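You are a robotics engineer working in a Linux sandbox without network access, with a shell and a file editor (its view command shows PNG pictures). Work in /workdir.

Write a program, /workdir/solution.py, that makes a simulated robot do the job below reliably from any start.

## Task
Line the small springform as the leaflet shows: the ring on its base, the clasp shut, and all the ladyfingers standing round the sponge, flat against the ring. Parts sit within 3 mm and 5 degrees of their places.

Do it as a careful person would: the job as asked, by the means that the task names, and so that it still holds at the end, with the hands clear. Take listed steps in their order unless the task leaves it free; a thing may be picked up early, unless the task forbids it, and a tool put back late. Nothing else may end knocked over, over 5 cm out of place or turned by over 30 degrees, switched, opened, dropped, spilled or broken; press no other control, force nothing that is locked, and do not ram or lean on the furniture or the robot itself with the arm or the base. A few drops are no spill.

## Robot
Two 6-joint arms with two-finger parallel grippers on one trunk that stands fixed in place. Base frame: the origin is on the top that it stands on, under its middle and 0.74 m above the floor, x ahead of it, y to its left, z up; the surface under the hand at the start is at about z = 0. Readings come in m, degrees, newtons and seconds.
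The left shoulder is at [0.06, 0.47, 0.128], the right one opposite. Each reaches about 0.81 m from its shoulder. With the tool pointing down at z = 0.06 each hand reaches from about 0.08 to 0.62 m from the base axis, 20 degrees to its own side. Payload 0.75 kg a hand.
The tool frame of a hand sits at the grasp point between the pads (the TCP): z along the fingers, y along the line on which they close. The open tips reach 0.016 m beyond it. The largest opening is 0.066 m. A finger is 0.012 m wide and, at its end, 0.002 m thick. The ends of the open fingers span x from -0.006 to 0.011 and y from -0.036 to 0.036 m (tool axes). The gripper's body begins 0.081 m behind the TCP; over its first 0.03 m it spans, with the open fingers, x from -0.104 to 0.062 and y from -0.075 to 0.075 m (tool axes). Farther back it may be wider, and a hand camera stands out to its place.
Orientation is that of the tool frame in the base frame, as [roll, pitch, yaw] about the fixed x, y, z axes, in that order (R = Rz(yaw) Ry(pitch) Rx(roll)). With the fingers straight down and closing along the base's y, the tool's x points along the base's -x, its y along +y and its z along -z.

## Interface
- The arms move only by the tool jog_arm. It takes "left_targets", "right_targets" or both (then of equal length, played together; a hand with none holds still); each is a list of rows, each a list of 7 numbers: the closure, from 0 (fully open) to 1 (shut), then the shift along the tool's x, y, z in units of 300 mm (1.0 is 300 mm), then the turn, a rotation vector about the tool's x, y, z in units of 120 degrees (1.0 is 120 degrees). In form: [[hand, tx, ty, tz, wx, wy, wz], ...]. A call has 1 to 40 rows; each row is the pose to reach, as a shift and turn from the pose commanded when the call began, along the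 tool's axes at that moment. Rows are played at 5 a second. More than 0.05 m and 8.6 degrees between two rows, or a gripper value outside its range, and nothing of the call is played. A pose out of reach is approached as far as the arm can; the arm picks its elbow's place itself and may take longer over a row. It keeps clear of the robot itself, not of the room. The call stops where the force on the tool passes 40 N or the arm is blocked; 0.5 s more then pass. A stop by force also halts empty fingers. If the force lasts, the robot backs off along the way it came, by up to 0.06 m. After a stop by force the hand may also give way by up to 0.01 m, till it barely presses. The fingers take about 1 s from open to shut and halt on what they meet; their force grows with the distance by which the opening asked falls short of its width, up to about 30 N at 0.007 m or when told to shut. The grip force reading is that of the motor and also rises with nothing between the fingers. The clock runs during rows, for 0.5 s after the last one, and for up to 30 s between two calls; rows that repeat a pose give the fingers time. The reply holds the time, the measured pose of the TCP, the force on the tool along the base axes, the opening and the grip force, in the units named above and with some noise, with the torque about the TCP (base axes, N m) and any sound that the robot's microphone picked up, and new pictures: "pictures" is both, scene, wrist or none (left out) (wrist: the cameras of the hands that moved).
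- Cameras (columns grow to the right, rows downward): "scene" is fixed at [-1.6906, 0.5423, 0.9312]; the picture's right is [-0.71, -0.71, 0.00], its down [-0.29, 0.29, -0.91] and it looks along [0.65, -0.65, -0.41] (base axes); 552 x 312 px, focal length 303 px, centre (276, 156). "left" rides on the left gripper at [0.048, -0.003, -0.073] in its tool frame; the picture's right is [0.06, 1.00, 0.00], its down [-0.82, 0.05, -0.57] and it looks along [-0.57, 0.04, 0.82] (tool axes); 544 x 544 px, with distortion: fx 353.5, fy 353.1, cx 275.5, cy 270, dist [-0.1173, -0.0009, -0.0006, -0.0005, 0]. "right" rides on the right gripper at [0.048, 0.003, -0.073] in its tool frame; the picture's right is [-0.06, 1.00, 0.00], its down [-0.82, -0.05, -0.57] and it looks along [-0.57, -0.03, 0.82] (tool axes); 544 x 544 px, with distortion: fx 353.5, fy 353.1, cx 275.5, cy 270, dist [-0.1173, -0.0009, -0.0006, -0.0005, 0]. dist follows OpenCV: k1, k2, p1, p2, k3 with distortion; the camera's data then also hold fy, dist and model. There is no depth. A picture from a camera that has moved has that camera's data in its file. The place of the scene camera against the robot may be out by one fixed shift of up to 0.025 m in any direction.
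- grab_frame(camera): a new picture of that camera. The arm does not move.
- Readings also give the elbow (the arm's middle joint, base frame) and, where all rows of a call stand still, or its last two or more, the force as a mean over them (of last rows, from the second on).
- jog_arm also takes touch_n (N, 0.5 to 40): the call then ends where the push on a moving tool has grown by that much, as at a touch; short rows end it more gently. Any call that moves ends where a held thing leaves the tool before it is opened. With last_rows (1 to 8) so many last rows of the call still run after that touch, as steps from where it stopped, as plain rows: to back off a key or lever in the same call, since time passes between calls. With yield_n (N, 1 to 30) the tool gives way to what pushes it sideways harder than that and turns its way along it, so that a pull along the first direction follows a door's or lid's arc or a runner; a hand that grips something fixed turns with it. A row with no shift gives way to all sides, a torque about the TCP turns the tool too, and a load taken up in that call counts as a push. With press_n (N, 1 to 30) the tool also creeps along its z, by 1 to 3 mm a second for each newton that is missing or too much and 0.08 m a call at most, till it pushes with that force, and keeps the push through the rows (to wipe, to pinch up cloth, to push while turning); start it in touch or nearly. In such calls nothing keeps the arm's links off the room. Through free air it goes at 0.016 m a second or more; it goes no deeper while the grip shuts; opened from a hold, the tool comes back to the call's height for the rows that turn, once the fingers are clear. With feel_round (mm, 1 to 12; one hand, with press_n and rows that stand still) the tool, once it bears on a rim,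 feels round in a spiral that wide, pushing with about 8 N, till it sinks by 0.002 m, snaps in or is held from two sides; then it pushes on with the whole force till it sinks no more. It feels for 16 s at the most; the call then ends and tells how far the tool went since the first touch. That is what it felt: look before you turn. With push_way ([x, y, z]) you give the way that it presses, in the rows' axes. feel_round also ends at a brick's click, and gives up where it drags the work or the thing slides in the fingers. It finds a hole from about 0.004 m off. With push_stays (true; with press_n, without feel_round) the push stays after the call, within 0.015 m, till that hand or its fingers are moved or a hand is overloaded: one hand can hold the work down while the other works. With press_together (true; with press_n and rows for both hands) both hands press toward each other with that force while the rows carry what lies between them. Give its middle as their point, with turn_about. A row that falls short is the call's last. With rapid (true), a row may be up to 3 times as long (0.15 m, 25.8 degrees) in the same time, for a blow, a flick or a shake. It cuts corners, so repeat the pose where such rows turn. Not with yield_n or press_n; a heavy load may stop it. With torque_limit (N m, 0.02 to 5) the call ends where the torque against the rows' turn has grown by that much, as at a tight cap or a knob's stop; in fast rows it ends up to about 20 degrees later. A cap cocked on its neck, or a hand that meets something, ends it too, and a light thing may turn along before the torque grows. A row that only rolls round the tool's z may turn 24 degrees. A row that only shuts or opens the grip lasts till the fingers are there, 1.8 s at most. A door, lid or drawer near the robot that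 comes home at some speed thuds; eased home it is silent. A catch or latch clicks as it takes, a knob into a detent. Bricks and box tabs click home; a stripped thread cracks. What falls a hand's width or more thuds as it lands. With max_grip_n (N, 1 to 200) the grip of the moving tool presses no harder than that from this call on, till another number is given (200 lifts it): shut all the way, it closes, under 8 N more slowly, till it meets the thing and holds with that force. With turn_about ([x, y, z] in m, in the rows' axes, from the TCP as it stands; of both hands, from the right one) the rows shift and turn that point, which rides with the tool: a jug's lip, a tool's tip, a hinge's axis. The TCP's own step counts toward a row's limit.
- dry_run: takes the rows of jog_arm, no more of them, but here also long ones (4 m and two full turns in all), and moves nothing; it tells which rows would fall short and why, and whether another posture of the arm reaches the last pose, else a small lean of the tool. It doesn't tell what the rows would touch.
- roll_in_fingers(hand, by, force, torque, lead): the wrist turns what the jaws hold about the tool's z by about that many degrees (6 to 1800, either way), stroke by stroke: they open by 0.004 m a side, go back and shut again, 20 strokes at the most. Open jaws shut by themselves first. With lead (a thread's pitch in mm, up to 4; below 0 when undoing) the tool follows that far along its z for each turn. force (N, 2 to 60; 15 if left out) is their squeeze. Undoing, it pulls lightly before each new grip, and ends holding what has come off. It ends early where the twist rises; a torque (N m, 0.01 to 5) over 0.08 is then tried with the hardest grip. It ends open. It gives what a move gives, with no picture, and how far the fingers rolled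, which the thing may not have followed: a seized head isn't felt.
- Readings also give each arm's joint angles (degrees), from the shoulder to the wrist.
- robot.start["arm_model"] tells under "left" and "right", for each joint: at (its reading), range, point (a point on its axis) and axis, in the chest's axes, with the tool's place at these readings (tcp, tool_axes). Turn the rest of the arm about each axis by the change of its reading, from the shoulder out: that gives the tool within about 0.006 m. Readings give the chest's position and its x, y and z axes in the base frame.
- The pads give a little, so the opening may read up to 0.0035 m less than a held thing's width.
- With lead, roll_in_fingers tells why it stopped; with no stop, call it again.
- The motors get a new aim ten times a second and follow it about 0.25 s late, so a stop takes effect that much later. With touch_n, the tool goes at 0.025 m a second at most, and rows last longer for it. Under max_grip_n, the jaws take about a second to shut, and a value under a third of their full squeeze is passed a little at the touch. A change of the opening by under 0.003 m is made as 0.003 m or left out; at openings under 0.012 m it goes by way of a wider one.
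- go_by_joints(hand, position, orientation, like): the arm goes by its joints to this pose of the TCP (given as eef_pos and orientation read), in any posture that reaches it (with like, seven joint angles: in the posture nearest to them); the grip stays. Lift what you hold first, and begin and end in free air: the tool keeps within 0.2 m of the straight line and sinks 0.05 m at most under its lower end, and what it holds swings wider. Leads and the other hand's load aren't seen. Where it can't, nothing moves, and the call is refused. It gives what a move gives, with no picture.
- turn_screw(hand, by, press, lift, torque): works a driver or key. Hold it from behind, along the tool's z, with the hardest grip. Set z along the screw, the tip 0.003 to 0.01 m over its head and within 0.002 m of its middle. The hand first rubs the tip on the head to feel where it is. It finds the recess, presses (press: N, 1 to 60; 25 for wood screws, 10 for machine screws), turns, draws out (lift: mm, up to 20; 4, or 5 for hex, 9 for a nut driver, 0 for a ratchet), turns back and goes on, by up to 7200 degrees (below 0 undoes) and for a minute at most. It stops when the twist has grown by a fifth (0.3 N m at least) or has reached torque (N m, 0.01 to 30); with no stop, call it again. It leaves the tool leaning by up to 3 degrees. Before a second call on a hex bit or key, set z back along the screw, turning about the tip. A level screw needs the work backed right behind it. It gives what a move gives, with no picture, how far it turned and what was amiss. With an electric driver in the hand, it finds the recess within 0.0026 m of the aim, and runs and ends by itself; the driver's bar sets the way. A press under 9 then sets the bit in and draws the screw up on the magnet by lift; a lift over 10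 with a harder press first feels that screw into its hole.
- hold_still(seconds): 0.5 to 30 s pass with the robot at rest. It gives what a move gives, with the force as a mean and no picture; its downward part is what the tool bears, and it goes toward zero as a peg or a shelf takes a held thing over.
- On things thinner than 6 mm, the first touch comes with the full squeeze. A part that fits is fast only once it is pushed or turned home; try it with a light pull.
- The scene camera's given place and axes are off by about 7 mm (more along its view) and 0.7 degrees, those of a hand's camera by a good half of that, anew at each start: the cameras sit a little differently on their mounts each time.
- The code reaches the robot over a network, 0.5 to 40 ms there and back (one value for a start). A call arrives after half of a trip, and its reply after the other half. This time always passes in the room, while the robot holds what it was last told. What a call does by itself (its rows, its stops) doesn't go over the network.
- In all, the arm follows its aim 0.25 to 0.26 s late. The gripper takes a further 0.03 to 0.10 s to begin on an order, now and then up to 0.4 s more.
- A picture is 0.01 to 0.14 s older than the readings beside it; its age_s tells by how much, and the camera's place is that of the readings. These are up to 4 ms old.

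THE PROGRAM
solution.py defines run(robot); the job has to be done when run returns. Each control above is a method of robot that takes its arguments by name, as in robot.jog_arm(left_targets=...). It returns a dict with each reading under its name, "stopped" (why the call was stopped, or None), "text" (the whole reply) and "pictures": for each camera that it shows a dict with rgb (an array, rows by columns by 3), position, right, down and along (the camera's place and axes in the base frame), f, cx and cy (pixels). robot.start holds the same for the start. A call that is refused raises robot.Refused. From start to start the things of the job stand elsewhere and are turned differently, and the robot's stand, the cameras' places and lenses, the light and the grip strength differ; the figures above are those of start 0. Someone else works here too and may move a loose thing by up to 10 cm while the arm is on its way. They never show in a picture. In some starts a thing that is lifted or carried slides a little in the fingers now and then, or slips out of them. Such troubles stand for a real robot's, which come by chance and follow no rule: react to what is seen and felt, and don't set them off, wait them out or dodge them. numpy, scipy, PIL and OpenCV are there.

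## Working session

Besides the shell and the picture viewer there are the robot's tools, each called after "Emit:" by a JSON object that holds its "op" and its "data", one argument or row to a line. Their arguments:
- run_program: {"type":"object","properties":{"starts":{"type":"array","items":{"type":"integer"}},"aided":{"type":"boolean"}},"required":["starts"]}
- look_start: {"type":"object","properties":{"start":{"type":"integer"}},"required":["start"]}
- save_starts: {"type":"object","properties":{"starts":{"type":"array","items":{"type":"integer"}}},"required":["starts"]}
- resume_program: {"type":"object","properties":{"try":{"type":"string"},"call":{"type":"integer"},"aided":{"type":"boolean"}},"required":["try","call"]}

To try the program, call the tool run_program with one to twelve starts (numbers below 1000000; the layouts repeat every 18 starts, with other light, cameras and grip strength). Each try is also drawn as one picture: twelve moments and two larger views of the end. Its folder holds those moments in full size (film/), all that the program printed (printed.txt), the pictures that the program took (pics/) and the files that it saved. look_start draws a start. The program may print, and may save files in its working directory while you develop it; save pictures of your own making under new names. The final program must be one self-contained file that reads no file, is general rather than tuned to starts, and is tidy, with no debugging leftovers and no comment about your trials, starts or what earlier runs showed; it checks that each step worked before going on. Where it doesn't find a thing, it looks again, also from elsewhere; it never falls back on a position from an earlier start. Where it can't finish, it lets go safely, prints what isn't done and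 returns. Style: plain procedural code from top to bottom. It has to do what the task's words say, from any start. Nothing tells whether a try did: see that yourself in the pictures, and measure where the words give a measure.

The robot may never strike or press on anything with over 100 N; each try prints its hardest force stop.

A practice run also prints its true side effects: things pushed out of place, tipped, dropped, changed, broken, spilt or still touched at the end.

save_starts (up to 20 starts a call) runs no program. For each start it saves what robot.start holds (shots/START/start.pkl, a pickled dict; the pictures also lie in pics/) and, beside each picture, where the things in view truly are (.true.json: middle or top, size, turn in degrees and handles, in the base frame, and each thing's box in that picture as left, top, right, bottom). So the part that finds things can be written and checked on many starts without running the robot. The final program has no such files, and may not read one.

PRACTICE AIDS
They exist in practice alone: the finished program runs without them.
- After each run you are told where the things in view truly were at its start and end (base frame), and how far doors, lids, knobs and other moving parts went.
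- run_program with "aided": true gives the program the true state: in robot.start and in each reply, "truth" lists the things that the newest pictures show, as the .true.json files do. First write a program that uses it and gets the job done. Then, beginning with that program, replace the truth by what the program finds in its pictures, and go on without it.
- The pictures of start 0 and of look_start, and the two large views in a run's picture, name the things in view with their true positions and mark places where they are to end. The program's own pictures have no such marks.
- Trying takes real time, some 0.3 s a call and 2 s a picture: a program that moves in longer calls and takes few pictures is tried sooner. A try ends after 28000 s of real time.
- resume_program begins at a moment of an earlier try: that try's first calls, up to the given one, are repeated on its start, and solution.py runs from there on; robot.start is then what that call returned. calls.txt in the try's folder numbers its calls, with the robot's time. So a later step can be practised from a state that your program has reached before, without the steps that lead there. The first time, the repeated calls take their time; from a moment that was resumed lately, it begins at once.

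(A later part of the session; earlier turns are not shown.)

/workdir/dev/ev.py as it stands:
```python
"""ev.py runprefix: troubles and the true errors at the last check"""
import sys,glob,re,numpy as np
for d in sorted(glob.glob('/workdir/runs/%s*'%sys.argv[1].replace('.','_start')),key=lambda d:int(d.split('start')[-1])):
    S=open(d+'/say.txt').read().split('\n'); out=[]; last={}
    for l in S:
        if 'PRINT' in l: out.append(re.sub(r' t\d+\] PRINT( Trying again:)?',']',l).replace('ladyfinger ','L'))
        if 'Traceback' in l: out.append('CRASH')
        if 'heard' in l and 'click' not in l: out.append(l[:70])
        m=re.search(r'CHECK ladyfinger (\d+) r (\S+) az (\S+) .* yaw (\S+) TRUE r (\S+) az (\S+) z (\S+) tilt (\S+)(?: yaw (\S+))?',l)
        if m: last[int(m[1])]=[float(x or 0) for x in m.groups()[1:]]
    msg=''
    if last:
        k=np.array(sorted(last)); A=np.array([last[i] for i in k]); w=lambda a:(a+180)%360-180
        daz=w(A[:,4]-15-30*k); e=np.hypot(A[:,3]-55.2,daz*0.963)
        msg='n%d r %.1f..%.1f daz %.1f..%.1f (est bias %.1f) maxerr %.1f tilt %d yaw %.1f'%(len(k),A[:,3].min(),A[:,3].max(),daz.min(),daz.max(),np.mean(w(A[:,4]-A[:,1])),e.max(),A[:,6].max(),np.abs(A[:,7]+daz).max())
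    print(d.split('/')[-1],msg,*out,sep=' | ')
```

Emit:
{"op": "run_program", "data": {
  "starts": [20,21,22,23,24,25,26,27,28,29,30,31],
  "aided": true
}}

```text
start 20: the program ran to its end; ended at 455 s after 367 calls; force stops 0; side effects: none; picture: runs/029_start20/film.png
truly, at the start (base frame, m): small pan base middle [0.329, 0.025, 0.015], turned 135.0 degrees; small pan ring middle [0.371, 0.248, 0.026], turned -91.0 degrees; ladyfinger middle [0.407, -0.296, 0.052], turned -167.0 degrees; ladyfinger middle [0.399, -0.261, 0.052], turned -167.0 degrees; ladyfinger middle [0.391, -0.226, 0.052], turned -167.0 degrees; ladyfinger middle [0.383, -0.191, 0.052], turned -167.0 degrees; ladyfinger middle [0.375, -0.156, 0.052], turned -167.0 degrees; ladyfinger middle [0.368, -0.121, 0.052], turned -167.0 degrees; ladyfinger middle [0.352, -0.309, 0.052], turned -167.0 degrees; ladyfinger middle [0.344, -0.273, 0.052], turned -167.0 degrees; ladyfinger middle [0.336, -0.238, 0.052], turned -167.0 degrees; ladyfinger middle [0.329, -0.203, 0.052], turned -167.0 degrees; ladyfinger middle [0.321, -0.168, 0.052], turned -167.0 degrees; ladyfinger middle [0.313, -0.133, 0.052], turned -167.0 degrees; striped tea towel middle [0.37, -0.43, 0.023], its own corners [[0.37, -0.462, 0.001], [0.48, -0.37, 0.009], [0.367, -0.375, 0.039], [0.214, -0.519, 0.001]], 21% lying open; biscuit rack middle [0.36, -0.215, 0.015], turned -77.0 degrees
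truly, at the end (base frame, m): small pan base middle [0.188, -0.068, 0.015], turned 134.0 degrees; small pan ring middle [0.187, -0.067, 0.029], turned -142.0 degrees; ladyfinger middle [0.156, -0.113, 0.049], turned 143.0 degrees; ladyfinger middle [0.136, -0.088, 0.049], turned 112.0 degrees; ladyfinger middle [0.132, -0.06, 0.049], turned -101.0 degrees; ladyfinger middle [0.144, -0.036, 0.049], turned -127.0 degrees; ladyfinger middle [0.166, -0.017, 0.049], turned -155.0 degrees; ladyfinger middle [0.195, -0.013, 0.049], turned 173.0 degrees; ladyfinger middle [0.22, -0.022, 0.049], turned 142.0 degrees; ladyfinger middle [0.238, -0.046, 0.049], turned 110.0 degrees; ladyfinger middle [0.243, -0.073, 0.049], turned -97.0 degrees; ladyfinger middle [0.232, -0.1, 0.049], turned -127.0 degrees; ladyfinger middle [0.21, -0.117, 0.049], turned -157.0 degrees; ladyfinger middle [0.182, -0.122, 0.049], turned 174.0 degrees; small pan clasp middle [0.154, -0.004, 0.031], turned to 0.0 degrees (shut 0.0, open 90.0); biscuit rack middle [0.356, -0.219, 0.015], turned -77.0 degrees
truly, parts that move: small pan clasp turns from 0 (shut) to 90 (open) degrees: 90 at the start, -0 to 90 on the way, 0 at the end

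start 21: the program ran to its end; ended at 504 s after 416 calls; force stops 0; side effects: none; picture: runs/029_start21/film.png
truly, at the start (base frame, m): small pan base middle [0.336, 0.051, 0.015], turned 41.0 degrees; small pan ring middle [0.41, 0.354, 0.026], turned -72.0 degrees; ladyfinger middle [0.355, -0.304, 0.052], turned -178.0 degrees; ladyfinger middle [0.353, -0.268, 0.052], turned -178.0 degrees; ladyfinger middle [0.352, -0.232, 0.052], turned -178.0 degrees; ladyfinger middle [0.35, -0.196, 0.052], turned -178.0 degrees; ladyfinger middle [0.349, -0.16, 0.052], turned -178.0 degrees; ladyfinger middle [0.347, -0.124, 0.052], turned -178.0 degrees; ladyfinger middle [0.299, -0.306, 0.052], turned -178.0 degrees; ladyfinger middle [0.297, -0.27, 0.052], turned -178.0 degrees; ladyfinger middle [0.296, -0.234, 0.052], turned -178.0 degrees; ladyfinger middle [0.294, -0.198, 0.052], turned -178.0 degrees; ladyfinger middle [0.293, -0.162, 0.052], turned -178.0 degrees; ladyfinger middle [0.291, -0.126, 0.052], turned -178.0 degrees; springform leaflet middle [0.574, -0.019, 0.133], turned -94.0 degrees; biscuit rack middle [0.323, -0.215, 0.015], turned -88.0 degrees
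truly, at the end (base frame, m): small pan base middle [0.165, -0.076, 0.015], turned 31.0 degrees; small pan ring middle [0.166, -0.075, 0.029], turned -168.0 degrees; ladyfinger middle [0.117, -0.101, 0.049], turned 117.0 degrees; ladyfinger middle [0.111, -0.073, 0.049], turned -92.0 degrees; ladyfinger middle [0.119, -0.047, 0.049], turned -123.0 degrees; ladyfinger middle [0.139, -0.027, 0.049], turned -153.0 degrees; ladyfinger middle [0.167, -0.023, 0.049], turned 178.0 degrees; ladyfinger middle [0.195, -0.029, 0.049], turned 149.0 degrees; ladyfinger middle [0.214, -0.052, 0.049], turned 117.0 degrees; ladyfinger middle [0.221, -0.079, 0.049], turned -91.0 degrees; ladyfinger middle [0.212, -0.106, 0.049], turned -123.0 degrees; ladyfinger middle [0.19, -0.125, 0.049], turned -153.0 degrees; ladyfinger middle [0.163, -0.13, 0.049], turned 178.0 degrees; ladyfinger middle [0.137, -0.123, 0.049], turned 147.0 degrees; small pan clasp middle [0.163, -0.004, 0.031], turned to 0.0 degrees (shut 0.0, open 90.0); biscuit rack middle [0.317, -0.224, 0.015], turned -88.0 degrees
truly, parts that move: small pan clasp turns from 0 (shut) to 90 (open) degrees: 90 at the start, -0 to 90 on the way, 0 at the end
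Trying again: ladyfinger 7 is not at its place

start 22: the program ran to its end; ended at 478 s after 406 calls; force stops 0; side effects: none; picture: runs/029_start22/film.png
truly, at the start (base frame, m): small pan base middle [0.341, 0.056, 0.015], turned -155.0 degrees; small pan ring middle [0.353, 0.253, 0.026], turned -116.0 degrees; ladyfinger middle [0.327, -0.301, 0.052], turned 166.0 degrees; ladyfinger middle [0.335, -0.266, 0.052], turned 166.0 degrees; ladyfinger middle [0.344, -0.231, 0.052], turned 166.0 degrees; ladyfinger middle [0.352, -0.196, 0.052], turned 166.0 degrees; ladyfinger middle [0.361, -0.161, 0.052], turned 166.0 degrees; ladyfinger middle [0.37, -0.126, 0.052], turned 166.0 degrees; ladyfinger middle [0.272, -0.288, 0.052], turned 166.0 degrees; ladyfinger middle [0.281, -0.253, 0.052], turned 166.0 degrees; ladyfinger middle [0.289, -0.218, 0.052], turned 166.0 degrees; ladyfinger middle [0.298, -0.183, 0.052], turned 166.0 degrees; ladyfinger middle [0.307, -0.148, 0.052], turned 166.0 degrees; ladyfinger middle [0.315, -0.113, 0.052], turned 166.0 degrees; striped tea towel middle [0.37, -0.43, 0.023], its own corners [[0.37, -0.462, 0.001], [0.48, -0.37, 0.009], [0.367, -0.375, 0.039], [0.214, -0.519, 0.001]], 21% lying open; biscuit rack middle [0.321, -0.207, 0.015], turned -104.0 degrees
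truly, at the end (base frame, m): small pan base middle [0.191, -0.079, 0.015], turned -160.0 degrees; small pan ring middle [0.191, -0.078, 0.029], turned -141.0 degrees; ladyfinger middle [0.16, -0.123, 0.049], turned 145.0 degrees; ladyfinger middle [0.141, -0.102, 0.049], turned 114.0 degrees; ladyfinger middle [0.137, -0.074, 0.049], turned -97.0 degrees; ladyfinger middle [0.147, -0.047, 0.049], turned -127.0 degrees; ladyfinger middle [0.168, -0.03, 0.049], turned -156.0 degrees; ladyfinger middle [0.197, -0.024, 0.049], turned 176.0 degrees; ladyfinger middle [0.223, -0.035, 0.049], turned 143.0 degrees; ladyfinger middle [0.241, -0.056, 0.049], turned 114.0 degrees; ladyfinger middle [0.246, -0.084, 0.049], turned -95.0 degrees; ladyfinger middle [0.236, -0.11, 0.049], turned -126.0 degrees; ladyfinger middle [0.214, -0.13, 0.049], turned -156.0 degrees; ladyfinger middle [0.187, -0.134, 0.049], turned 175.0 degrees; small pan clasp middle [0.157, -0.016, 0.031], turned to 0.0 degrees (shut 0.0, open 90.0); biscuit rack middle [0.317, -0.215, 0.015], turned -104.0 degrees
truly, parts that move: small pan clasp turns from 0 (shut) to 90 (open) degrees: 90 at the start, -0 to 90 on the way, 0 at the end; cream bakery box right side turns from 90 (shut) to 0 (open) degrees: 0 at the start, 0 to 0 on the way, 0 at the end
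Trying again: ladyfinger 5 is not at its place
Trying again: ladyfinger 7 is not at its place

start 23: the program ran to its end; ended at 639 s after 519 calls; force stops 0; side effects: none; picture: runs/029_start23/film.png
truly, at the start (base frame, m): small pan base middle [0.262, -0.031, 0.015], turned 37.0 degrees; small pan ring middle [0.249, 0.296, 0.026], turned -135.0 degrees; ladyfinger middle [0.337, -0.393, 0.052], turned 171.0 degrees; ladyfinger middle [0.342, -0.358, 0.052], turned 171.0 degrees; ladyfinger middle [0.348, -0.322, 0.052], turned 171.0 degrees; ladyfinger middle [0.353, -0.287, 0.052], turned 171.0 degrees; ladyfinger middle [0.359, -0.251, 0.052], turned 171.0 degrees; ladyfinger middle [0.364, -0.216, 0.052], turned 171.0 degrees; ladyfinger middle [0.281, -0.385, 0.052], turned 171.0 degrees; ladyfinger middle [0.287, -0.349, 0.052], turned 171.0 degrees; ladyfinger middle [0.292, -0.314, 0.052], turned 171.0 degrees; ladyfinger middle [0.298, -0.278, 0.052], turned 171.0 degrees; ladyfinger middle [0.303, -0.243, 0.052], turned 171.0 degrees; ladyfinger middle [0.309, -0.207, 0.052], turned 171.0 degrees; biscuit rack middle [0.323, -0.3, 0.015], turned -99.0 degrees; striped tea towel middle [0.37, -0.53, 0.023], its own corners [[0.37, -0.562, 0.001], [0.48, -0.47, 0.009], [0.367, -0.475, 0.039], [0.214, -0.619, 0.001]], 21% lying open
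truly, at the end (base frame, m): small pan base middle [0.198, -0.088, 0.015], turned 36.0 degrees; small pan ring middle [0.197, -0.087, 0.029], turned -154.0 degrees; ladyfinger middle [0.157, -0.122, 0.049], turned 130.0 degrees; ladyfinger middle [0.145, -0.098, 0.049], turned -82.0 degrees; ladyfinger middle [0.146, -0.072, 0.049], turned -109.0 degrees; ladyfinger middle [0.162, -0.048, 0.049], turned -140.0 degrees; ladyfinger middle [0.188, -0.033, 0.049], turned -173.0 degrees; ladyfinger middle [0.216, -0.035, 0.049], turned 161.0 degrees; ladyfinger middle [0.239, -0.051, 0.049], turned 131.0 degrees; ladyfinger middle [0.252, -0.075, 0.049], turned -79.0 degrees; ladyfinger middle [0.25, -0.104, 0.049], turned -110.0 degrees; ladyfinger middle [0.234, -0.13, 0.049], turned -139.0 degrees; ladyfinger middle [0.209, -0.14, 0.049], turned -169.0 degrees; ladyfinger middle [0.182, -0.14, 0.049], turned 161.0 degrees; small pan clasp middle [0.178, -0.018, 0.031], turned to 0.0 degrees (shut 0.0, open 90.0); biscuit rack middle [0.318, -0.305, 0.015], turned -99.0 degrees
truly, parts that move: small pan clasp turns from 0 (shut) to 90 (open) degrees: 90 at the start, -0 to 90 on the way, 0 at the end; cream bakery box lid flap turns from 90 (shut) to 0 (open) degrees: 0 at the start, 0 to 0 on the way, 0 at the end; cream bakery box lid turns from 90 (shut) to 0 (open) degrees: 0 at the start, 0 to 0 on the way, 0 at the end; cream bakery box right lid wing turns from 90 (shut) to 0 (open) degrees: 0 at the start, 0 to 0 on the way, 0 at the end; cream bakery box back wall turns from 90 (shut) to 0 (open) degrees: -0 at the start, -0 to -0 on the way, -0 at the end; cream bakery box right side turns from 90 (shut) to 0 (open) degrees: 0 at the start, 0 to 0 on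 the way, 0 at the end
Trying again: ladyfinger 4 is not at its place
Trying again: ladyfinger 5 is not at its place
Trying again: ladyfinger 11 is not at its place
Trying again: ladyfinger 10 is not at its place
Trying again: ladyfinger 9 is not at its place
Trying again: ladyfingers had shifted and were set again

start 24: the program ran to its end; ended at 29 s after 24 calls; force stops 0; side effects: none; picture: runs/029_start24/film.png
truly, at the start (base frame, m): small pan base middle [0.326, 0.104, 0.015], turned -21.0 degrees; small pan ring middle [0.351, 0.381, 0.026], turned -109.0 degrees; ladyfinger middle [0.321, -0.296, 0.052], turned 177.0 degrees; ladyfinger middle [0.323, -0.26, 0.052], turned 177.0 degrees; ladyfinger middle [0.325, -0.224, 0.052], turned 177.0 degrees; ladyfinger middle [0.327, -0.188, 0.052], turned 177.0 degrees; ladyfinger middle [0.329, -0.152, 0.052], turned 177.0 degrees; ladyfinger middle [0.331, -0.116, 0.052], turned 177.0 degrees; ladyfinger middle [0.265, -0.292, 0.052], turned 177.0 degrees; ladyfinger middle [0.267, -0.257, 0.052], turned 177.0 degrees; ladyfinger middle [0.269, -0.221, 0.052], turned 177.0 degrees; ladyfinger middle [0.271, -0.185, 0.052], turned 177.0 degrees; ladyfinger middle [0.273, -0.149, 0.052], turned 177.0 degrees; ladyfinger middle [0.275, -0.113, 0.052], turned 177.0 degrees; springform leaflet middle [0.571, 0.049, 0.133], turned -89.0 degrees; striped tea towel middle [0.37, -0.43, 0.023], its own corners [[0.37, -0.462, 0.001], [0.48, -0.37, 0.009], [0.367, -0.375, 0.039], [0.214, -0.519, 0.001]], 21% lying open
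truly, at the end (base frame, m): small pan base middle [0.326, 0.104, 0.015], turned -21.0 degrees; small pan ring middle [0.356, 0.388, 0.026], turned -109.0 degrees; ladyfinger middle [0.321, -0.296, 0.052], turned 177.0 degrees; ladyfinger middle [0.323, -0.26, 0.052], turned 177.0 degrees; ladyfinger middle [0.325, -0.224, 0.052], turned 177.0 degrees; ladyfinger middle [0.327, -0.188, 0.052], turned 177.0 degrees; ladyfinger middle [0.329, -0.152, 0.052], turned 177.0 degrees; ladyfinger middle [0.331, -0.116, 0.052], turned 177.0 degrees; ladyfinger middle [0.265, -0.292, 0.052], turned 177.0 degrees; ladyfinger middle [0.267, -0.257, 0.052], turned 177.0 degrees; ladyfinger middle [0.269, -0.221, 0.052], turned 177.0 degrees; ladyfinger middle [0.271, -0.185, 0.052], turned 177.0 degrees; ladyfinger middle [0.273, -0.149, 0.052], turned 177.0 degrees; ladyfinger middle [0.275, -0.113, 0.052], turned 177.0 degrees; small pan clasp middle [0.263, 0.406, 0.028], turned to 90.0 degrees (shut 0.0, open 90.0); striped tea towel middle [0.37, -0.43, 0.023], its own corners [[0.37, -0.462, 0.001], [0.48, -0.37, 0.009], [0.367, -0.375, 0.039], [0.214, -0.519, 0.001]], 21% lying open
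truly, parts that move: small pan clasp turns from 0 (shut) to 90 (open) degrees: 90 at the start, 90 to 90 on the way, 90 at the end
Trying again: the left arm was stopped: stopped in row 6 (left hand): the held thing left the tool; the commanded pose is now the measured one
", line 1411, in mishap
    raise RuntimeError('dropped')
RuntimeError: dropped

start 25: the program ran to its end; ended at 171 s after 125 calls; force stops 0; side effects: none; picture: runs/029_start25/film.png
truly, at the start (base frame, m): small pan base middle [0.342, 0.083, 0.015], turned 179.0 degrees; small pan ring middle [0.22, 0.352, 0.026], turned -40.0 degrees; ladyfinger middle [0.291, -0.291, 0.052], turned 159.0 degrees; ladyfinger middle [0.304, -0.258, 0.052], turned 159.0 degrees; ladyfinger middle [0.317, -0.224, 0.052], turned 159.0 degrees; ladyfinger middle [0.33, -0.191, 0.052], turned 159.0 degrees; ladyfinger middle [0.343, -0.157, 0.052], turned 159.0 degrees; ladyfinger middle [0.356, -0.123, 0.052], turned 159.0 degrees; ladyfinger middle [0.239, -0.271, 0.052], turned 159.0 degrees; ladyfinger middle [0.252, -0.238, 0.052], turned 159.0 degrees; ladyfinger middle [0.265, -0.204, 0.052], turned 159.0 degrees; ladyfinger middle [0.277, -0.17, 0.052], turned 159.0 degrees; ladyfinger middle [0.29, -0.137, 0.052], turned 159.0 degrees; ladyfinger middle [0.303, -0.103, 0.052], turned 159.0 degrees; biscuit rack middle [0.297, -0.197, 0.015], turned -111.0 degrees; springform leaflet middle [0.559, 0.014, 0.133], turned -84.0 degrees
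truly, at the end (base frame, m): small pan base middle [0.342, 0.083, 0.015], turned 179.0 degrees; small pan ring middle [0.34, 0.084, 0.029], turned -139.0 degrees; ladyfinger middle [0.33, -0.191, 0.052], turned 159.0 degrees; ladyfinger middle [0.343, -0.157, 0.052], turned 159.0 degrees; ladyfinger middle [0.356, -0.123, 0.052], turned 159.0 degrees; ladyfinger middle [0.239, -0.271, 0.052], turned 159.0 degrees; ladyfinger middle [0.303, -0.103, 0.052], turned 159.0 degrees; small pan clasp middle [0.303, 0.146, 0.031], turned to 5.1 degrees (shut 0.0, open 90.0); springform leaflet middle [0.559, 0.014, 0.133], turned -84.0 degrees; biscuit rack middle [0.297, -0.197, 0.015], turned -111.0 degrees
truly, parts that move: small pan clasp turns from 0 (shut) to 90 (open) degrees: 90 at the start, 3.2 to 90 on the way, 5.1 at the end
Trying again: the clasp did not click shut
Trying again: the clasp did not click shut
Trying again: the clasp did not click shut
Trying again: the clasp did not click shut

start 26: the program ran to its end; ended at 552 s after 444 calls; force stops 0; side effects: none; picture: runs/029_start26/film.png
truly, at the start (base frame, m): small pan base middle [0.317, 0.089, 0.015], turned -138.0 degrees; small pan ring middle [0.27, 0.395, 0.026], turned -74.0 degrees; ladyfinger middle [0.362, -0.295, 0.052], turned -172.0 degrees; ladyfinger middle [0.357, -0.259, 0.052], turned -172.0 degrees; ladyfinger middle [0.352, -0.224, 0.052], turned -172.0 degrees; ladyfinger middle [0.346, -0.188, 0.052], turned -172.0 degrees; ladyfinger middle [0.341, -0.153, 0.052], turned -172.0 degrees; ladyfinger middle [0.336, -0.117, 0.052], turned -172.0 degrees; ladyfinger middle [0.307, -0.303, 0.052], turned -172.0 degrees; ladyfinger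 middle [0.301, -0.268, 0.052], turned -172.0 degrees; ladyfinger middle [0.296, -0.232, 0.052], turned -172.0 degrees; ladyfinger middle [0.291, -0.196, 0.052], turned -172.0 degrees; ladyfinger middle [0.286, -0.161, 0.052], turned -172.0 degrees; ladyfinger middle [0.28, -0.125, 0.052], turned -172.0 degrees; springform leaflet middle [0.582, 0.024, 0.133], turned -84.0 degrees; biscuit rack middle [0.321, -0.21, 0.015], turned -82.0 degrees
truly, at the end (base frame, m): small pan base middle [0.187, -0.082, 0.015], turned -140.0 degrees; small pan ring middle [0.187, -0.081, 0.029], turned -136.0 degrees; ladyfinger middle [0.159, -0.128, 0.049], turned 149.0 degrees; ladyfinger middle [0.139, -0.107, 0.049], turned 119.0 degrees; ladyfinger middle [0.132, -0.082, 0.049], turned -94.0 degrees; ladyfinger middle [0.139, -0.053, 0.049], turned -122.0 degrees; ladyfinger middle [0.159, -0.034, 0.049], turned -150.0 degrees; ladyfinger middle [0.188, -0.027, 0.049], turned 178.0 degrees; ladyfinger middle [0.215, -0.034, 0.049], turned 149.0 degrees; ladyfinger middle [0.234, -0.054, 0.049], turned 118.0 degrees; ladyfinger middle [0.242, -0.082, 0.049], turned -90.0 degrees; ladyfinger middle [0.234, -0.109, 0.049], turned -121.0 degrees; ladyfinger middle [0.214, -0.128, 0.049], turned -151.0 degrees; ladyfinger middle [0.187, -0.137, 0.049], turned 180.0 degrees; small pan clasp middle [0.148, -0.021, 0.031], turned to 0.0 degrees (shut 0.0, open 90.0); biscuit rack middle [0.318, -0.216, 0.015], turned -82.0 degrees
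truly, parts that move: small pan clasp turns from 0 (shut) to 90 (open) degrees: 90 at the start, -0 to 90 on the way, 0 at the end
Trying again: ladyfingers had shifted and were set again
Trying again: ladyfingers had shifted and were set again

start 27: the program ran to its end; ended at 489 s after 398 calls; force stops 0; side effects: none; picture: runs/029_start27/film.png
truly, at the start (base frame, m): small pan base middle [0.328, 0.117, 0.015], turned -159.0 degrees; small pan ring middle [0.269, 0.321, 0.026], turned -42.0 degrees; ladyfinger middle [0.364, -0.302, 0.052], turned -168.0 degrees; ladyfinger middle [0.356, -0.267, 0.052], turned -168.0 degrees; ladyfinger middle [0.349, -0.232, 0.052], turned -168.0 degrees; ladyfinger middle [0.341, -0.197, 0.052], turned -168.0 degrees; ladyfinger middle [0.334, -0.162, 0.052], turned -168.0 degrees; ladyfinger middle [0.326, -0.126, 0.052], turned -168.0 degrees; ladyfinger middle [0.309, -0.314, 0.052], turned -168.0 degrees; ladyfinger middle [0.301, -0.279, 0.052], turned -168.0 degrees; ladyfinger middle [0.294, -0.244, 0.052], turned -168.0 degrees; ladyfinger middle [0.286, -0.208, 0.052], turned -168.0 degrees; ladyfinger middle [0.279, -0.173, 0.052], turned -168.0 degrees; ladyfinger middle [0.271, -0.138, 0.052], turned -168.0 degrees; springform leaflet middle [0.568, 0.085, 0.133], turned -88.0 degrees; small pan clasp middle [0.217, 0.242, 0.028], turned to 90.0 degrees (shut 0.0, open 90.0)
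truly, at the end (base frame, m): small pan base middle [0.191, -0.029, 0.015], turned -162.0 degrees; small pan ring middle [0.191, -0.028, 0.029], turned -131.0 degrees; ladyfinger middle [0.167, -0.077, 0.049], turned 153.0 degrees; ladyfinger middle [0.145, -0.058, 0.049], turned 122.0 degrees; ladyfinger middle [0.136, -0.032, 0.049], turned -86.0 degrees; ladyfinger middle [0.142, -0.005, 0.049], turned -115.0 degrees; ladyfinger middle [0.161, 0.018, 0.049], turned -146.0 degrees; ladyfinger middle [0.188, 0.027, 0.049], turned -175.0 degrees; ladyfinger middle [0.214, 0.021, 0.049], turned 154.0 degrees; ladyfinger middle [0.237, 0.004, 0.049], turned 125.0 degrees; ladyfinger middle [0.247, -0.024, 0.049], turned -86.0 degrees; ladyfinger middle [0.242, -0.051, 0.049], turned -115.0 degrees; ladyfinger middle [0.224, -0.073, 0.049], turned -145.0 degrees; ladyfinger middle [0.197, -0.083, 0.049], turned -174.0 degrees; small pan clasp middle [0.147, 0.028, 0.031], turned to 0.0 degrees (shut 0.0, open 90.0); biscuit rack middle [0.312, -0.228, 0.015], turned -77.0 degrees
truly, parts that move: small pan clasp turns from 0 (shut) to 90 (open) degrees: 90 at the start, -0 to 90 on the way, 0 at the end; cream bakery box right lid wing turns from 90 (shut) to 0 (open) degrees: 0 at the start, 0 to 0 on the way, 0 at the end; cream bakery box right side turns from 90 (shut) to 0 (open) degrees: 0 at the start, 0 to 0 on the way, 0 at the end

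start 28: the program ran to its end; ended at 453 s after 370 calls; force stops 0; side effects: none; picture: runs/029_start28/film.png
truly, at the start (base frame, m): small pan base middle [0.33, 0.039, 0.015], turned 64.0 degrees; small pan ring middle [0.36, 0.333, 0.026], turned -45.0 degrees; ladyfinger middle [0.374, -0.299, 0.052], turned -171.0 degrees; ladyfinger middle [0.368, -0.263, 0.052], turned -171.0 degrees; ladyfinger middle [0.363, -0.227, 0.052], turned -171.0 degrees; ladyfinger middle [0.357, -0.192, 0.052], turned -171.0 degrees; ladyfinger middle [0.352, -0.156, 0.052], turned -171.0 degrees; ladyfinger middle [0.346, -0.121, 0.052], turned -171.0 degrees; ladyfinger middle [0.318, -0.307, 0.052], turned -171.0 degrees; ladyfinger middle [0.313, -0.272, 0.052], turned -171.0 degrees; ladyfinger middle [0.307, -0.236, 0.052], turned -171.0 degrees; ladyfinger middle [0.302, -0.201, 0.052], turned -171.0 degrees; ladyfinger middle [0.296, -0.165, 0.052], turned -171.0 degrees; ladyfinger middle [0.291, -0.129, 0.052], turned -171.0 degrees; striped tea towel middle [0.37, -0.43, 0.023], its own corners [[0.37, -0.462, 0.001], [0.48, -0.37, 0.009], [0.367, -0.375, 0.039], [0.214, -0.519, 0.001]], 21% lying open; biscuit rack middle [0.332, -0.214, 0.015], turned -81.0 degrees
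truly, at the end (base frame, m): small pan base middle [0.151, -0.077, 0.015], turned 59.0 degrees; small pan ring middle [0.151, -0.077, 0.029], turned -134.0 degrees; ladyfinger middle [0.124, -0.124, 0.049], turned 149.0 degrees; ladyfinger middle [0.103, -0.104, 0.049], turned 119.0 degrees; ladyfinger middle [0.096, -0.077, 0.049], turned -92.0 degrees; ladyfinger middle [0.102, -0.05, 0.049], turned -121.0 degrees; ladyfinger middle [0.124, -0.031, 0.049], turned -149.0 degrees; ladyfinger middle [0.15, -0.023, 0.049], turned 180.0 degrees; ladyfinger middle [0.178, -0.029, 0.049], turned 149.0 degrees; ladyfinger middle [0.198, -0.048, 0.049], turned 120.0 degrees; ladyfinger middle [0.207, -0.077, 0.049], turned -90.0 degrees; ladyfinger middle [0.199, -0.104, 0.049], turned -119.0 degrees; ladyfinger middle [0.179, -0.124, 0.049], turned -149.0 degrees; ladyfinger middle [0.153, -0.131, 0.049], turned -178.0 degrees; small pan clasp middle [0.11, -0.019, 0.031], turned to 0.0 degrees (shut 0.0, open 90.0); biscuit rack middle [0.329, -0.218, 0.015], turned -81.0 degrees
truly, parts that move: small pan clasp turns from 0 (shut) to 90 (open) degrees: 90 at the start, -0 to 90 on the way, 0 at the end

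start 29: the program ran to its end; ended at 475 s after 393 calls; force stops 0; side effects: none; picture: runs/029_start29/film.png
truly, at the start (base frame, m): small pan base middle [0.33, 0.038, 0.015], turned 135.0 degrees; small pan ring middle [0.285, 0.294, 0.026], turned -160.0 degrees; ladyfinger middle [0.328, -0.301, 0.052], turned -178.0 degrees; ladyfinger middle [0.327, -0.265, 0.052], turned -178.0 degrees; ladyfinger middle [0.325, -0.229, 0.052], turned -178.0 degrees; ladyfinger middle [0.324, -0.193, 0.052], turned -178.0 degrees; ladyfinger middle [0.322, -0.157, 0.052], turned -178.0 degrees; ladyfinger middle [0.321, -0.121, 0.052], turned -178.0 degrees; ladyfinger middle [0.272, -0.303, 0.052], turned -178.0 degrees; ladyfinger middle [0.271, -0.267, 0.052], turned -178.0 degrees; ladyfinger middle [0.269, -0.231, 0.052], turned -178.0 degrees; ladyfinger middle [0.268, -0.195, 0.052], turned -178.0 degrees; ladyfinger middle [0.266, -0.159, 0.052], turned -178.0 degrees; ladyfinger middle [0.265, -0.123, 0.052], turned -178.0 degrees; biscuit rack middle [0.297, -0.212, 0.015], turned -88.0 degrees; striped tea towel middle [0.37, -0.43, 0.023], its own corners [[0.37, -0.462, 0.001], [0.48, -0.37, 0.009], [0.367, -0.375, 0.039], [0.214, -0.519, 0.001]], 21% lying open
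truly, at the end (base frame, m): small pan base middle [0.154, -0.097, 0.015], turned 132.0 degrees; small pan ring middle [0.153, -0.098, 0.029], turned -136.0 degrees; ladyfinger middle [0.126, -0.145, 0.049], turned 148.0 degrees; ladyfinger middle [0.106, -0.123, 0.049], turned 117.0 degrees; ladyfinger middle [0.1, -0.095, 0.049], turned -93.0 degrees; ladyfinger middle [0.108, -0.069, 0.049], turned -122.0 degrees; ladyfinger middle [0.129, -0.048, 0.049], turned -153.0 degrees; ladyfinger middle [0.155, -0.042, 0.049], turned 178.0 degrees; ladyfinger middle [0.182, -0.05, 0.049], turned 148.0 degrees; ladyfinger middle [0.202, -0.071, 0.049], turned 119.0 degrees; ladyfinger middle [0.21, -0.097, 0.049], turned -91.0 degrees; ladyfinger middle [0.202, -0.125, 0.049], turned -120.0 degrees; ladyfinger middle [0.182, -0.144, 0.049], turned -150.0 degrees; ladyfinger middle [0.154, -0.152, 0.049], turned 179.0 degrees; small pan clasp middle [0.115, -0.038, 0.031], turned to 0.0 degrees (shut 0.0, open 90.0); biscuit rack middle [0.288, -0.223, 0.015], turned -87.0 degrees
truly, parts that move: small pan clasp turns from 0 (shut) to 90 (open) degrees: 90 at the start, -0 to 90 on the way, 0 at the end
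Trying again: ladyfinger 2 is not at its place

start 30: the program ran to its end; ended at 492 s after 387 calls; force stops 0; side effects: none; picture: runs/029_start30/film.png
truly, at the start (base frame, m): small pan base middle [0.278, -0.035, 0.015], turned -132.0 degrees; small pan ring middle [0.354, 0.208, 0.026], turned -83.0 degrees; ladyfinger middle [0.334, -0.361, 0.052], turned -179.0 degrees; ladyfinger middle [0.334, -0.325, 0.052], turned -179.0 degrees; ladyfinger middle [0.333, -0.289, 0.052], turned -179.0 degrees; ladyfinger middle [0.332, -0.253, 0.052], turned -179.0 degrees; ladyfinger middle [0.331, -0.217, 0.052], turned -179.0 degrees; ladyfinger middle [0.331, -0.181, 0.052], turned -179.0 degrees; ladyfinger middle [0.278, -0.362, 0.052], turned -179.0 degrees; ladyfinger middle [0.278, -0.326, 0.052], turned -179.0 degrees; ladyfinger middle [0.277, -0.29, 0.052], turned -179.0 degrees; ladyfinger middle [0.276, -0.254, 0.052], turned -179.0 degrees; ladyfinger middle [0.275, -0.218, 0.052], turned -179.0 degrees; ladyfinger middle [0.275, -0.182, 0.052], turned -179.0 degrees; striped tea towel middle [0.37, -0.48, 0.023], its own corners [[0.37, -0.512, 0.001], [0.48, -0.42, 0.009], [0.367, -0.425, 0.039], [0.214, -0.569, 0.001]], 21% lying open; biscuit rack middle [0.305, -0.272, 0.015], turned -89.0 degrees
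truly, at the end (base frame, m): small pan base middle [0.174, -0.067, 0.015], turned -137.0 degrees; small pan ring middle [0.173, -0.068, 0.029], turned -152.0 degrees; ladyfinger middle [0.133, -0.102, 0.049], turned 132.0 degrees; ladyfinger middle [0.12, -0.078, 0.049], turned -79.0 degrees; ladyfinger middle [0.121, -0.051, 0.049], turned -111.0 degrees; ladyfinger middle [0.137, -0.026, 0.049], turned -138.0 degrees; ladyfinger middle [0.162, -0.014, 0.049], turned -169.0 degrees; ladyfinger middle [0.192, -0.015, 0.049], turned 161.0 degrees; ladyfinger middle [0.215, -0.031, 0.049], turned 132.0 degrees; ladyfinger middle [0.228, -0.058, 0.049], turned -78.0 degrees; ladyfinger middle [0.226, -0.084, 0.049], turned -113.0 degrees; ladyfinger middle [0.211, -0.108, 0.049], turned -139.0 degrees; ladyfinger middle [0.185, -0.121, 0.049], turned -168.0 degrees; ladyfinger middle [0.158, -0.119, 0.049], turned 162.0 degrees; small pan clasp middle [0.151, 0.0, 0.031], turned to 0.0 degrees (shut 0.0, open 90.0); biscuit rack middle [0.297, -0.279, 0.015], turned -88.0 degrees
truly, parts that move: small pan clasp turns from 0 (shut) to 90 (open) degrees: 90 at the start, -0 to 90 on the way, 0 at the end

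start 31: the program ran to its end; ended at 437 s after 360 calls; force stops 0; side effects: none; picture: runs/029_start31/film.png
truly, at the start (base frame, m): small pan base middle [0.287, 0.147, 0.015], turned -97.0 degrees; small pan ring middle [0.331, 0.391, 0.026], turned -114.0 degrees; ladyfinger middle [0.309, -0.295, 0.052], turned 174.0 degrees; ladyfinger middle [0.313, -0.259, 0.052], turned 174.0 degrees; ladyfinger middle [0.317, -0.223, 0.052], turned 174.0 degrees; ladyfinger middle [0.321, -0.187, 0.052], turned 174.0 degrees; ladyfinger middle [0.325, -0.152, 0.052], turned 174.0 degrees; ladyfinger middle [0.329, -0.116, 0.052], turned 174.0 degrees; ladyfinger middle [0.254, -0.289, 0.052], turned 174.0 degrees; ladyfinger middle [0.258, -0.253, 0.052], turned 174.0 degrees; ladyfinger middle [0.262, -0.217, 0.052], turned 174.0 degrees; ladyfinger middle [0.266, -0.181, 0.052], turned 174.0 degrees; ladyfinger middle [0.27, -0.145, 0.052], turned 174.0 degrees; ladyfinger middle [0.273, -0.11, 0.052], turned 174.0 degrees; springform leaflet middle [0.538, 0.035, 0.133], turned -106.0 degrees; biscuit rack middle [0.291, -0.202, 0.015], turned -96.0 degrees
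truly, at the end (base frame, m): small pan base middle [0.164, -0.09, 0.015], turned -99.0 degrees; small pan ring middle [0.163, -0.09, 0.029], turned -133.0 degrees; ladyfinger middle [0.139, -0.138, 0.049], turned 152.0 degrees; ladyfinger middle [0.117, -0.118, 0.049], turned 121.0 degrees; ladyfinger middle [0.11, -0.092, 0.049], turned -89.0 degrees; ladyfinger middle [0.116, -0.065, 0.049], turned -118.0 degrees; ladyfinger middle [0.136, -0.043, 0.049], turned -148.0 degrees; ladyfinger middle [0.162, -0.034, 0.049], turned -179.0 degrees; ladyfinger middle [0.19, -0.04, 0.049], turned 151.0 degrees; ladyfinger middle [0.211, -0.061, 0.049], turned 122.0 degrees; ladyfinger middle [0.218, -0.088, 0.049], turned -89.0 degrees; ladyfinger middle [0.213, -0.115, 0.049], turned -118.0 degrees; ladyfinger middle [0.193, -0.136, 0.049], turned -148.0 degrees; ladyfinger middle [0.167, -0.144, 0.049], turned -178.0 degrees; biscuit rack middle [0.283, -0.214, 0.015], turned -96.0 degrees; small pan clasp middle [0.122, -0.032, 0.031], turned to 0.0 degrees (shut 0.0, open 90.0)
truly, parts that move: small pan clasp turns from 0 (shut) to 90 (open) degrees: 90 at the start, -0 to 90 on the way, 0 at the end
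```

```bash
cd /workdir/dev; python3 ev.py 029 | cut -c1-330; grep -v "fit base\|fit ring" ../runs/029_start25/say.txt | sed -n 30,130p | cut -c1-150
```

```text
029_start20 | n12 r 53.7..56.6 daz -2.0..2.2 (est bias 0.1) maxerr 2.3 tilt 0 yaw 4.0
029_start21 | n12 r 53.0..56.1 daz -0.9..2.2 (est bias 0.9) maxerr 2.3 tilt 0 yaw 2.0 | [c274 v95] L7 is not at its place
029_start22 | n12 r 53.8..55.9 daz -0.2..1.8 (est bias 0.2) maxerr 1.7 tilt 0 yaw 2.0 | [c209 v75] L5 is not at its place | [c267 v94] L7 is not at its place
029_start23 | n12 r 53.2..56.0 daz -1.3..2.5 (est bias 0.5) maxerr 2.4 tilt 1 yaw 4.0 | [c204 v69] L4 is not at its place | [c242 v80] L5 is not at its place | [c395 v135] L11 is not at its place | [c458 v153] L10 is not at its place | [c480 v159] L9 is not at its place | [c507 v167] ladyfingers had shifted and were set again
029_start24 |  | [c15 v7] the left arm was stopped: stopped in row 6 (left hand): the held thing left the tool; the commanded pose is now the measured one | CRASH | CRASH
029_start25 |  | [c83 v26] the clasp did not click shut | [c96 v30] the clasp did not click shut | [c109 v34] the clasp did not click shut | [c122 v38] the clasp did not click shut
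029_start26 | n12 r 53.3..56.1 daz -1.5..1.8 (est bias 0.3) maxerr 2.3 tilt 0 yaw 3.0 | [c412 v147] ladyfingers had shifted and were set again | [c434 v153] ladyfingers had shifted and were set again
029_start27 | n12 r 53.7..56.6 daz -1.8..2.9 (est bias -0.0) maxerr 2.8 tilt 0 yaw 2.0
029_start28 | n12 r 53.3..56.0 daz -1.6..1.1 (est bias -1.4) maxerr 2.0 tilt 0 yaw 3.0
029_start29 | n12 r 53.9..56.0 daz -2.0..1.8 (est bias -0.5) maxerr 1.9 tilt 0 yaw 2.0 | [c142 v49] L2 is not at its place
029_start30 | n12 r 53.9..55.4 daz -3.5..0.2 (est bias -1.4) maxerr 3.4 tilt 0 yaw 6.0
029_start31 | n12 r 54.0..56.4 daz -1.2..1.2 (est bias -0.2) maxerr 1.6 tilt 0 yaw 1.0
[c42 v17 t47] move left [273.6 111.7  46. ] yaw -111 err [-0.1 -0.4  0.6] [-0.1 -0.4 -0.2] F [3.7, -7.9, -2.1] w 46.0
[c43 v17 t48] move left [277.9 119.1  46. ] yaw -117 err [-0.3 -0.6  0.5] [-0.1 -0.2 -0. ] F [3.7, -8.8, -1.1] w 43.0
[c44 v17 t50] move left [283.1 125.4  46. ] yaw -123 err [-0.6  0.1  0. ] [ 0.  -0.2  0.3] F [3.7, -9.1, -1.1] w 40.0
[c45 v17 t51] move left [289.  130.5  46. ] yaw -129 err [-1.7 -0.2 -0. ] [ 0.4 -0.1  0. ] F [4.1, -8.6, -1.7] w 36.0
[c46 v17 t52] move left [295.2 134.3  46. ] yaw -134 err [ 1.4  0.3 -0.1] [ 0.  -0.2  0. ] F [-5.3, 5.8, 0.3] w 31.2
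[c47 v17 t54] move left [301.5 136.8  46. ] yaw -139 err [ 0.4  2.  -0.8] [ 0.5  0.1 -0.1] F [-4.9, 6.4, 0.6] w 25.2
[c48 v17 t55] grip left (np.float64(31.137387301116163),) {} w 31.2 f 0.0 F [-3.0, 3.6, 0.4]
[c49 v17 t57] move left [303.  139.1 135. ] yaw -140 err [ 0.4 -1.5 -0.8] [-0.2  0.2  0.2] F [-1.4, -0.5, -5.3] w 31.2
[c50 v17 t60] move left [318.9 100.2 206.9] yaw -55 err [ 1.8  1.3 -1.1] [ 0.4 -0.1 -0. ] F [-7.6, 11.3, -5.5] w 66.0
[c51 v18 t60]   fit lever FAIL n32 q0.72 chi1 d0.0 (12.0 -67.6 28.0 yaw -148.0 lean 0.0) ring
[c52 v18 t62] move left [335.8  88.6 206.8] yaw -20 err [ 0.9  0.  -0.6] [ 0.1 -0.   0.2] F [-11.7, 12.6, -6.6] w 66.0
[c53 v19 t62]   fit lever OK n32 q0.75 chi1 d0.2 (12.0 -67.6 28.0 yaw -148.2 lean 0.0) ring
[c54 v19 t67] move left [296.8 136.7 135. ] yaw -137 err [-1.  0.  2.] [-0.2 -0.1 -0. ] F [5.8, -7.8, 1.6] w 35.0
[c55 v19 t68] move left [296.8 136.7  91.2] yaw -137 err [ 0.4 -0.2  0.6] [ 0.1 -0.1 -0.4] F [1.2, -1.5, 3.3] w 35.0
[c57 v20 t69] move left [296.3 137.3  74.3] yaw -137 err [0.5 1.2 1. ] [ 0.2  0.  -0.1] F [0.3, -2.5, 3.3] w 35.0
[c59 v21 t71] move left [296.6 137.6  46.2] yaw -137 err [1.  0.7 0.8] [ 0.  -0.1 -0.2] F [1.5, -1.8, 2.9] w 35.0
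[c60 v21 t72] move left [304.  143.6  46.2] yaw -144 err [-1.8 -1.5 -1.4] [ 0.1 -0.1 -0.1] F [-1.3, 0.5, 1.7] w 35.0
[c61 v21 t74] move left [305.7 144.1  46.2] yaw -146 err [-1.5  0.1 -0.7] [ 0.2 -0.1 -0.3] F [-1.4, 0.2, -5.2] w 32.0
[c62 v21 t75] move left [307.5 144.6  46.2] yaw -147 err [-0.9  0.1  0.5] [ 0.1 -0.2 -0.1] F [-5.5, 6.1, -0.7] w 32.0
[c63 v21 t76] move left [309.2 145.   46.2] yaw -148 err [0.2 1.2 0.6] [ 0.3 -0.   0.2] F [-5.8, 5.1, -0.3] w 29.2
[c64 v21 t77] move left [310.9 145.3  46.2] yaw -150 err [ 0.9 -0.7 -1.2] [ 0.  -0.3 -0.1] F [-5.6, 5.8, 0.9] w 29.2
[c65 v21 t78] move left [312.6 145.5  46.2] yaw -151 err [1.2 0.3 0.6] [-0.1 -0.2  0.1] F [1.1, -0.9, -4.1] w 26.0
[c66 v21 t80] move left [314.3 145.6  46.2] yaw -152 err [-0.1 -0.1 -0.3] [ 0.1 -0.   0. ] F [-4.6, 4.3, 1.0] w 26.0
[c67 v21 t81] grip left (np.float64(31.137387301116163),) {} w 31.2 f 0.1 F [-4.2, 6.4, -0.4]
[c68 v21 t83] move left [313.9 145.7 135. ] yaw -152 err [0.  0.4 0.8] [0.2 0.  0.2] F [-0.7, 0.2, -5.6] w 31.2
[c69 v21 t86] move left [325.3 108.8 207.1] yaw -53 err [ 1.4  0.2 -2.1] [ 0.  -0.1 -0.2] F [-6.7, 12.0, -6.0] w 66.0
[c70 v22 t86]   fit lever OK n32 q0.78 chi0 d0.5 (12.0 -67.6 28.0 yaw -172.1 lean 0.0) ring
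[c71 v22 t91] move left [321.8 152.3 135. ] yaw -160 err [-1.2 -2.3  1.4] [-0.5 -0.2  0.2] F [6.0, -8.4, 1.2] w 40.0
[c72 v22 t92] move left [321.8 152.3  91.3] yaw -160 err [-1.3  0.3 -1. ] [-0.1  0.4  0.1] F [-0.7, -0.6, 2.5] w 40.0
[c74 v23 t93] move left [322.3 153.4  74.3] yaw -160 err [ 0.4 -0.7  1.9] [-0.1  0.2  0.3] F [0.4, -1.8, 3.7] w 40.0
[c76 v24 t95] move left [321.7 153.   46.3] yaw -161 err [ 1.  -0.4 -0.3] [-0.   0.3  0.2] F [0.0, -0.8, 3.6] w 40.0
[c77 v24 t97] grip left (0,) {'rows': 6} w 23.2 f 22.9 F [0.3, -1.0, 4.6]
[c78 v24 t98] grip left (34,) {} w 34.2 f 0.1 F [1.5, -2.4, 2.1]
[c79 v24 t100] move left [322.8 153.5 135. ] yaw -160 err [-0.3  1.3 -1.1] [ 0.1 -0.1 -0. ] F [-1.0, -0.5, -4.5] w 34.2
[c80 v24 t104] move left [325.2 109.  207.2] yaw -53 err [ 1.2  0.1 -1.6] [ 0.2  0.1 -0.2] F [-8.1, 12.3, -5.6] w 66.0
[c81 v25 t104]   fit lever FAIL n32 q0.72 chi0 d0.0 (12.0 -67.6 28.0 yaw -172.0 lean 0.0) ring
[c82 v25 t106] move left [329.1  93.4 207. ] yaw -88 err [-0.6  0.   0. ] [-0.3 -0.   0.1] F [-8.3, 13.1, -6.4] w 66.0
[c83 v26 t106]   fit lever OK n32 q0.91 chi0 d0.1 (12.0 -67.6 28.0 yaw -172.6 lean 0.0) ring
[c83 v26 t106] PRINT Trying again: the clasp did not click shut
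[c84 v26 t108] move left [324.3 109.1 207.3] yaw -53 err [-0.3 -1.9 -0.6] [-0.3 -0.  -0.1] F [9.4, -12.8, 4.0] w 66.0
[c85 v27 t108]   fit lever OK n32 q0.78 chi0 d0.2 (12.0 -67.6 28.0 yaw -172.2 lean 0.0) ring
[c86 v27 t112] move left [322.1 152.5 135. ] yaw -161 err [-0.1 -0.1  3.6] [ 0.1 -0.2 -0.3] F [5.1, -8.2, 1.8] w 40.0
[c87 v27 t114] move left [322.1 152.5  91.5] yaw -161 err [ 0.5  0.4 -1.3] [ 0.  -0.1 -0.3] F [1.4, -1.0, 3.4] w 40.0
[c89 v28 t115] move left [322.2 153.8  74.5] yaw -161 err [0.2 0.3 0.3] [ 0.1 -0.2 -0.3] F [1.2, -1.5, 3.9] w 40.0
[c91 v29 t117] move left [321.6 153.   46.4] yaw -161 err [0.4 0.5 1.1] [ 0.1 -0.3 -0.3] F [1.6, -1.4, 3.1] w 40.0
[c92 v29 t118] grip left (0,) {'rows': 6} w 23.2 f 22.7 F [1.7, -2.1, 5.2]
[c93 v29 t120] grip left (34,) {} w 34.2 f 0.0 F [-1.3, -0.1, 1.6]
[c94 v29 t122] move left [321.5 153.6 135. ] yaw -161 err [-0.  -0.3 -0.8] [0.2 0.2 0.2] F [0.1, -0.2, -3.9] w 34.2
[c95 v29 t126] move left [324.5 108.9 207.3] yaw -53 err [ 0.2 -0.1 -1.5] [ 0.3  0.2 -0.4] F [-7.5, 11.6, -5.8] w 66.0
[c96 v30 t126]   fit lever OK n32 q0.78 chi0 d0.3 (12.0 -67.6 28.0 yaw -172.6 lean 0.0) ring
[c96 v30 t126] PRINT Trying again: the clasp did not click shut
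[c97 v30 t127] move left [323.2 109.1 207.4] yaw -54 err [ 1.3 -0.1 -1.1] [-0.1 -0.3 -0.2] F [8.8, -12.4, 3.9] w 66.0
[c98 v31 t127]   fit lever OK n32 q0.78 chi1 d0.7 (12.0 -67.6 28.0 yaw -172.6 lean 0.0) ring
[c99 v31 t131] move left [321.6 153.3 135. ] yaw -162 err [-1.8 -1.2  1.8] [-0.3  0.1  0. ] F [5.3, -7.4, 0.5] w 40.0
[c100 v31 t132] move left [321.6 153.3  91.5] yaw -162 err [-2.5 -0.1 -0.2] [-0.4  0.1  0. ] F [0.1, -1.7, 3.0] w 40.0
[c102 v32 t134] move left [321.5 154.2  74.5] yaw -162 err [-1.   0.5 -0.7] [0.1 0.3 0.3] F [0.1, -1.6, 3.3] w 40.0
[c104 v33 t135] move left [320.9 153.8  46.5] yaw -162 err [0.8 0.3 0.2] [0.  0.3 0.5] F [0.9, -1.8, 4.2] w 40.0
[c105 v33 t137] grip left (0,) {'rows': 6} w 23.2 f 22.9 F [1.7, -2.8, 4.1]
[c106 v33 t138] grip left (34,) {} w 34.0 f 0.1 F [0.4, -2.0, 2.2]
[c107 v33 t141] move left [322.  154.8 135. ] yaw -162 err [1.9 0.3 0.4] [0.1 0.1 0.3] F [0.2, 1.6, -3.6] w 34.0
[c108 v33 t144] move left [323.1 109.5 207.4] yaw -53 err [ 0.9  0.9 -1.9] [ 0.3 -0.1 -0.1] F [-6.6, 10.7, -6.3] w 66.0
[c109 v34 t144]   fit lever OK n32 q0.75 chi0 d0.1 (12.0 -67.6 28.0 yaw -172.4 lean 0.0) ring
[c109 v34 t144] PRINT Trying again: the clasp did not click shut
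[c110 v34 t146] move left [323.6 109.1 207.4] yaw -53 err [ 0.3  1.  -0.3] [ 0.4 -0.1 -0.1] F [-7.9, 10.7, -5.4] w 66.0
[c111 v35 t146]   fit lever OK n32 q0.75 chi0 d0.2 (12.0 -67.6 28.0 yaw -172.6 lean 0.0) ring
[c112 v35 t150] move left [321.8 153.3 135. ] yaw -162 err [-0.3 -3.5  2. ] [-0.7 -0.2  0.1] F [6.4, -8.6, 0.6] w 40.0
[c113 v35 t151] move left [321.8 153.3  91.5] yaw -162 err [-0.4 -0.2  2.2] [-0.4  0.   0.1] F [1.1, -1.8, 2.8] w 40.0
[c115 v36 t153] move left [321.9 154.   74.5] yaw -162 err [ 0.1  0.1 -0.7] [-0.3 -0.1  0.1] F [0.9, -2.1, 3.6] w 40.0
[c117 v37 t154] move left [320.8 153.2  46.4] yaw -162 err [ 0.7  0.3 -0. ] [0.2 0.4 0.2] F [0.7, -1.1, 3.7] w 40.0
[c118 v37 t156] grip left (0,) {'rows': 6} w 23.2 f 22.7 F [0.1, -0.7, 4.6]
[c119 v37 t157] grip left (34,) {} w 34.2 f 0.1 F [0.2, -1.2, 2.8]
[c120 v37 t160] move left [321.6 153.3 135. ] yaw -162 err [-0.1  0.9  0.4] [ 0.2  0.1 -0.1] F [-0.9, 0.1, -4.4] w 34.2
[c121 v37 t163] move left [322.7 108.9 207.4] yaw -54 err [ 0.8 -0.4 -1.1] [-0.1 -0.2 -0.1] F [-7.7, 10.9, -5.5] w 66.0
[c122 v38 t163]   fit lever OK n32 q0.81 chi0 d0.4 (12.0 -67.6 28.0 yaw -172.6 lean 0.0) ring
[c122 v38 t163] PRINT Trying again: the clasp did not click shut
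[c123 v38 t167] move left [290. 440. 230.] yaw 0 err [1.  2.7 4.1] [-0.4 -0.7  0.2] F [6.0, -1.9, 2.7] w 66.0
[c124 v38 t171] move right [295.1  38.7 177.4] yaw 43 err [-3.1  0.3 -9.4] [-0.7  0.3  0. ] F [-5.1, -13.2, -2.4] w 66.0
```

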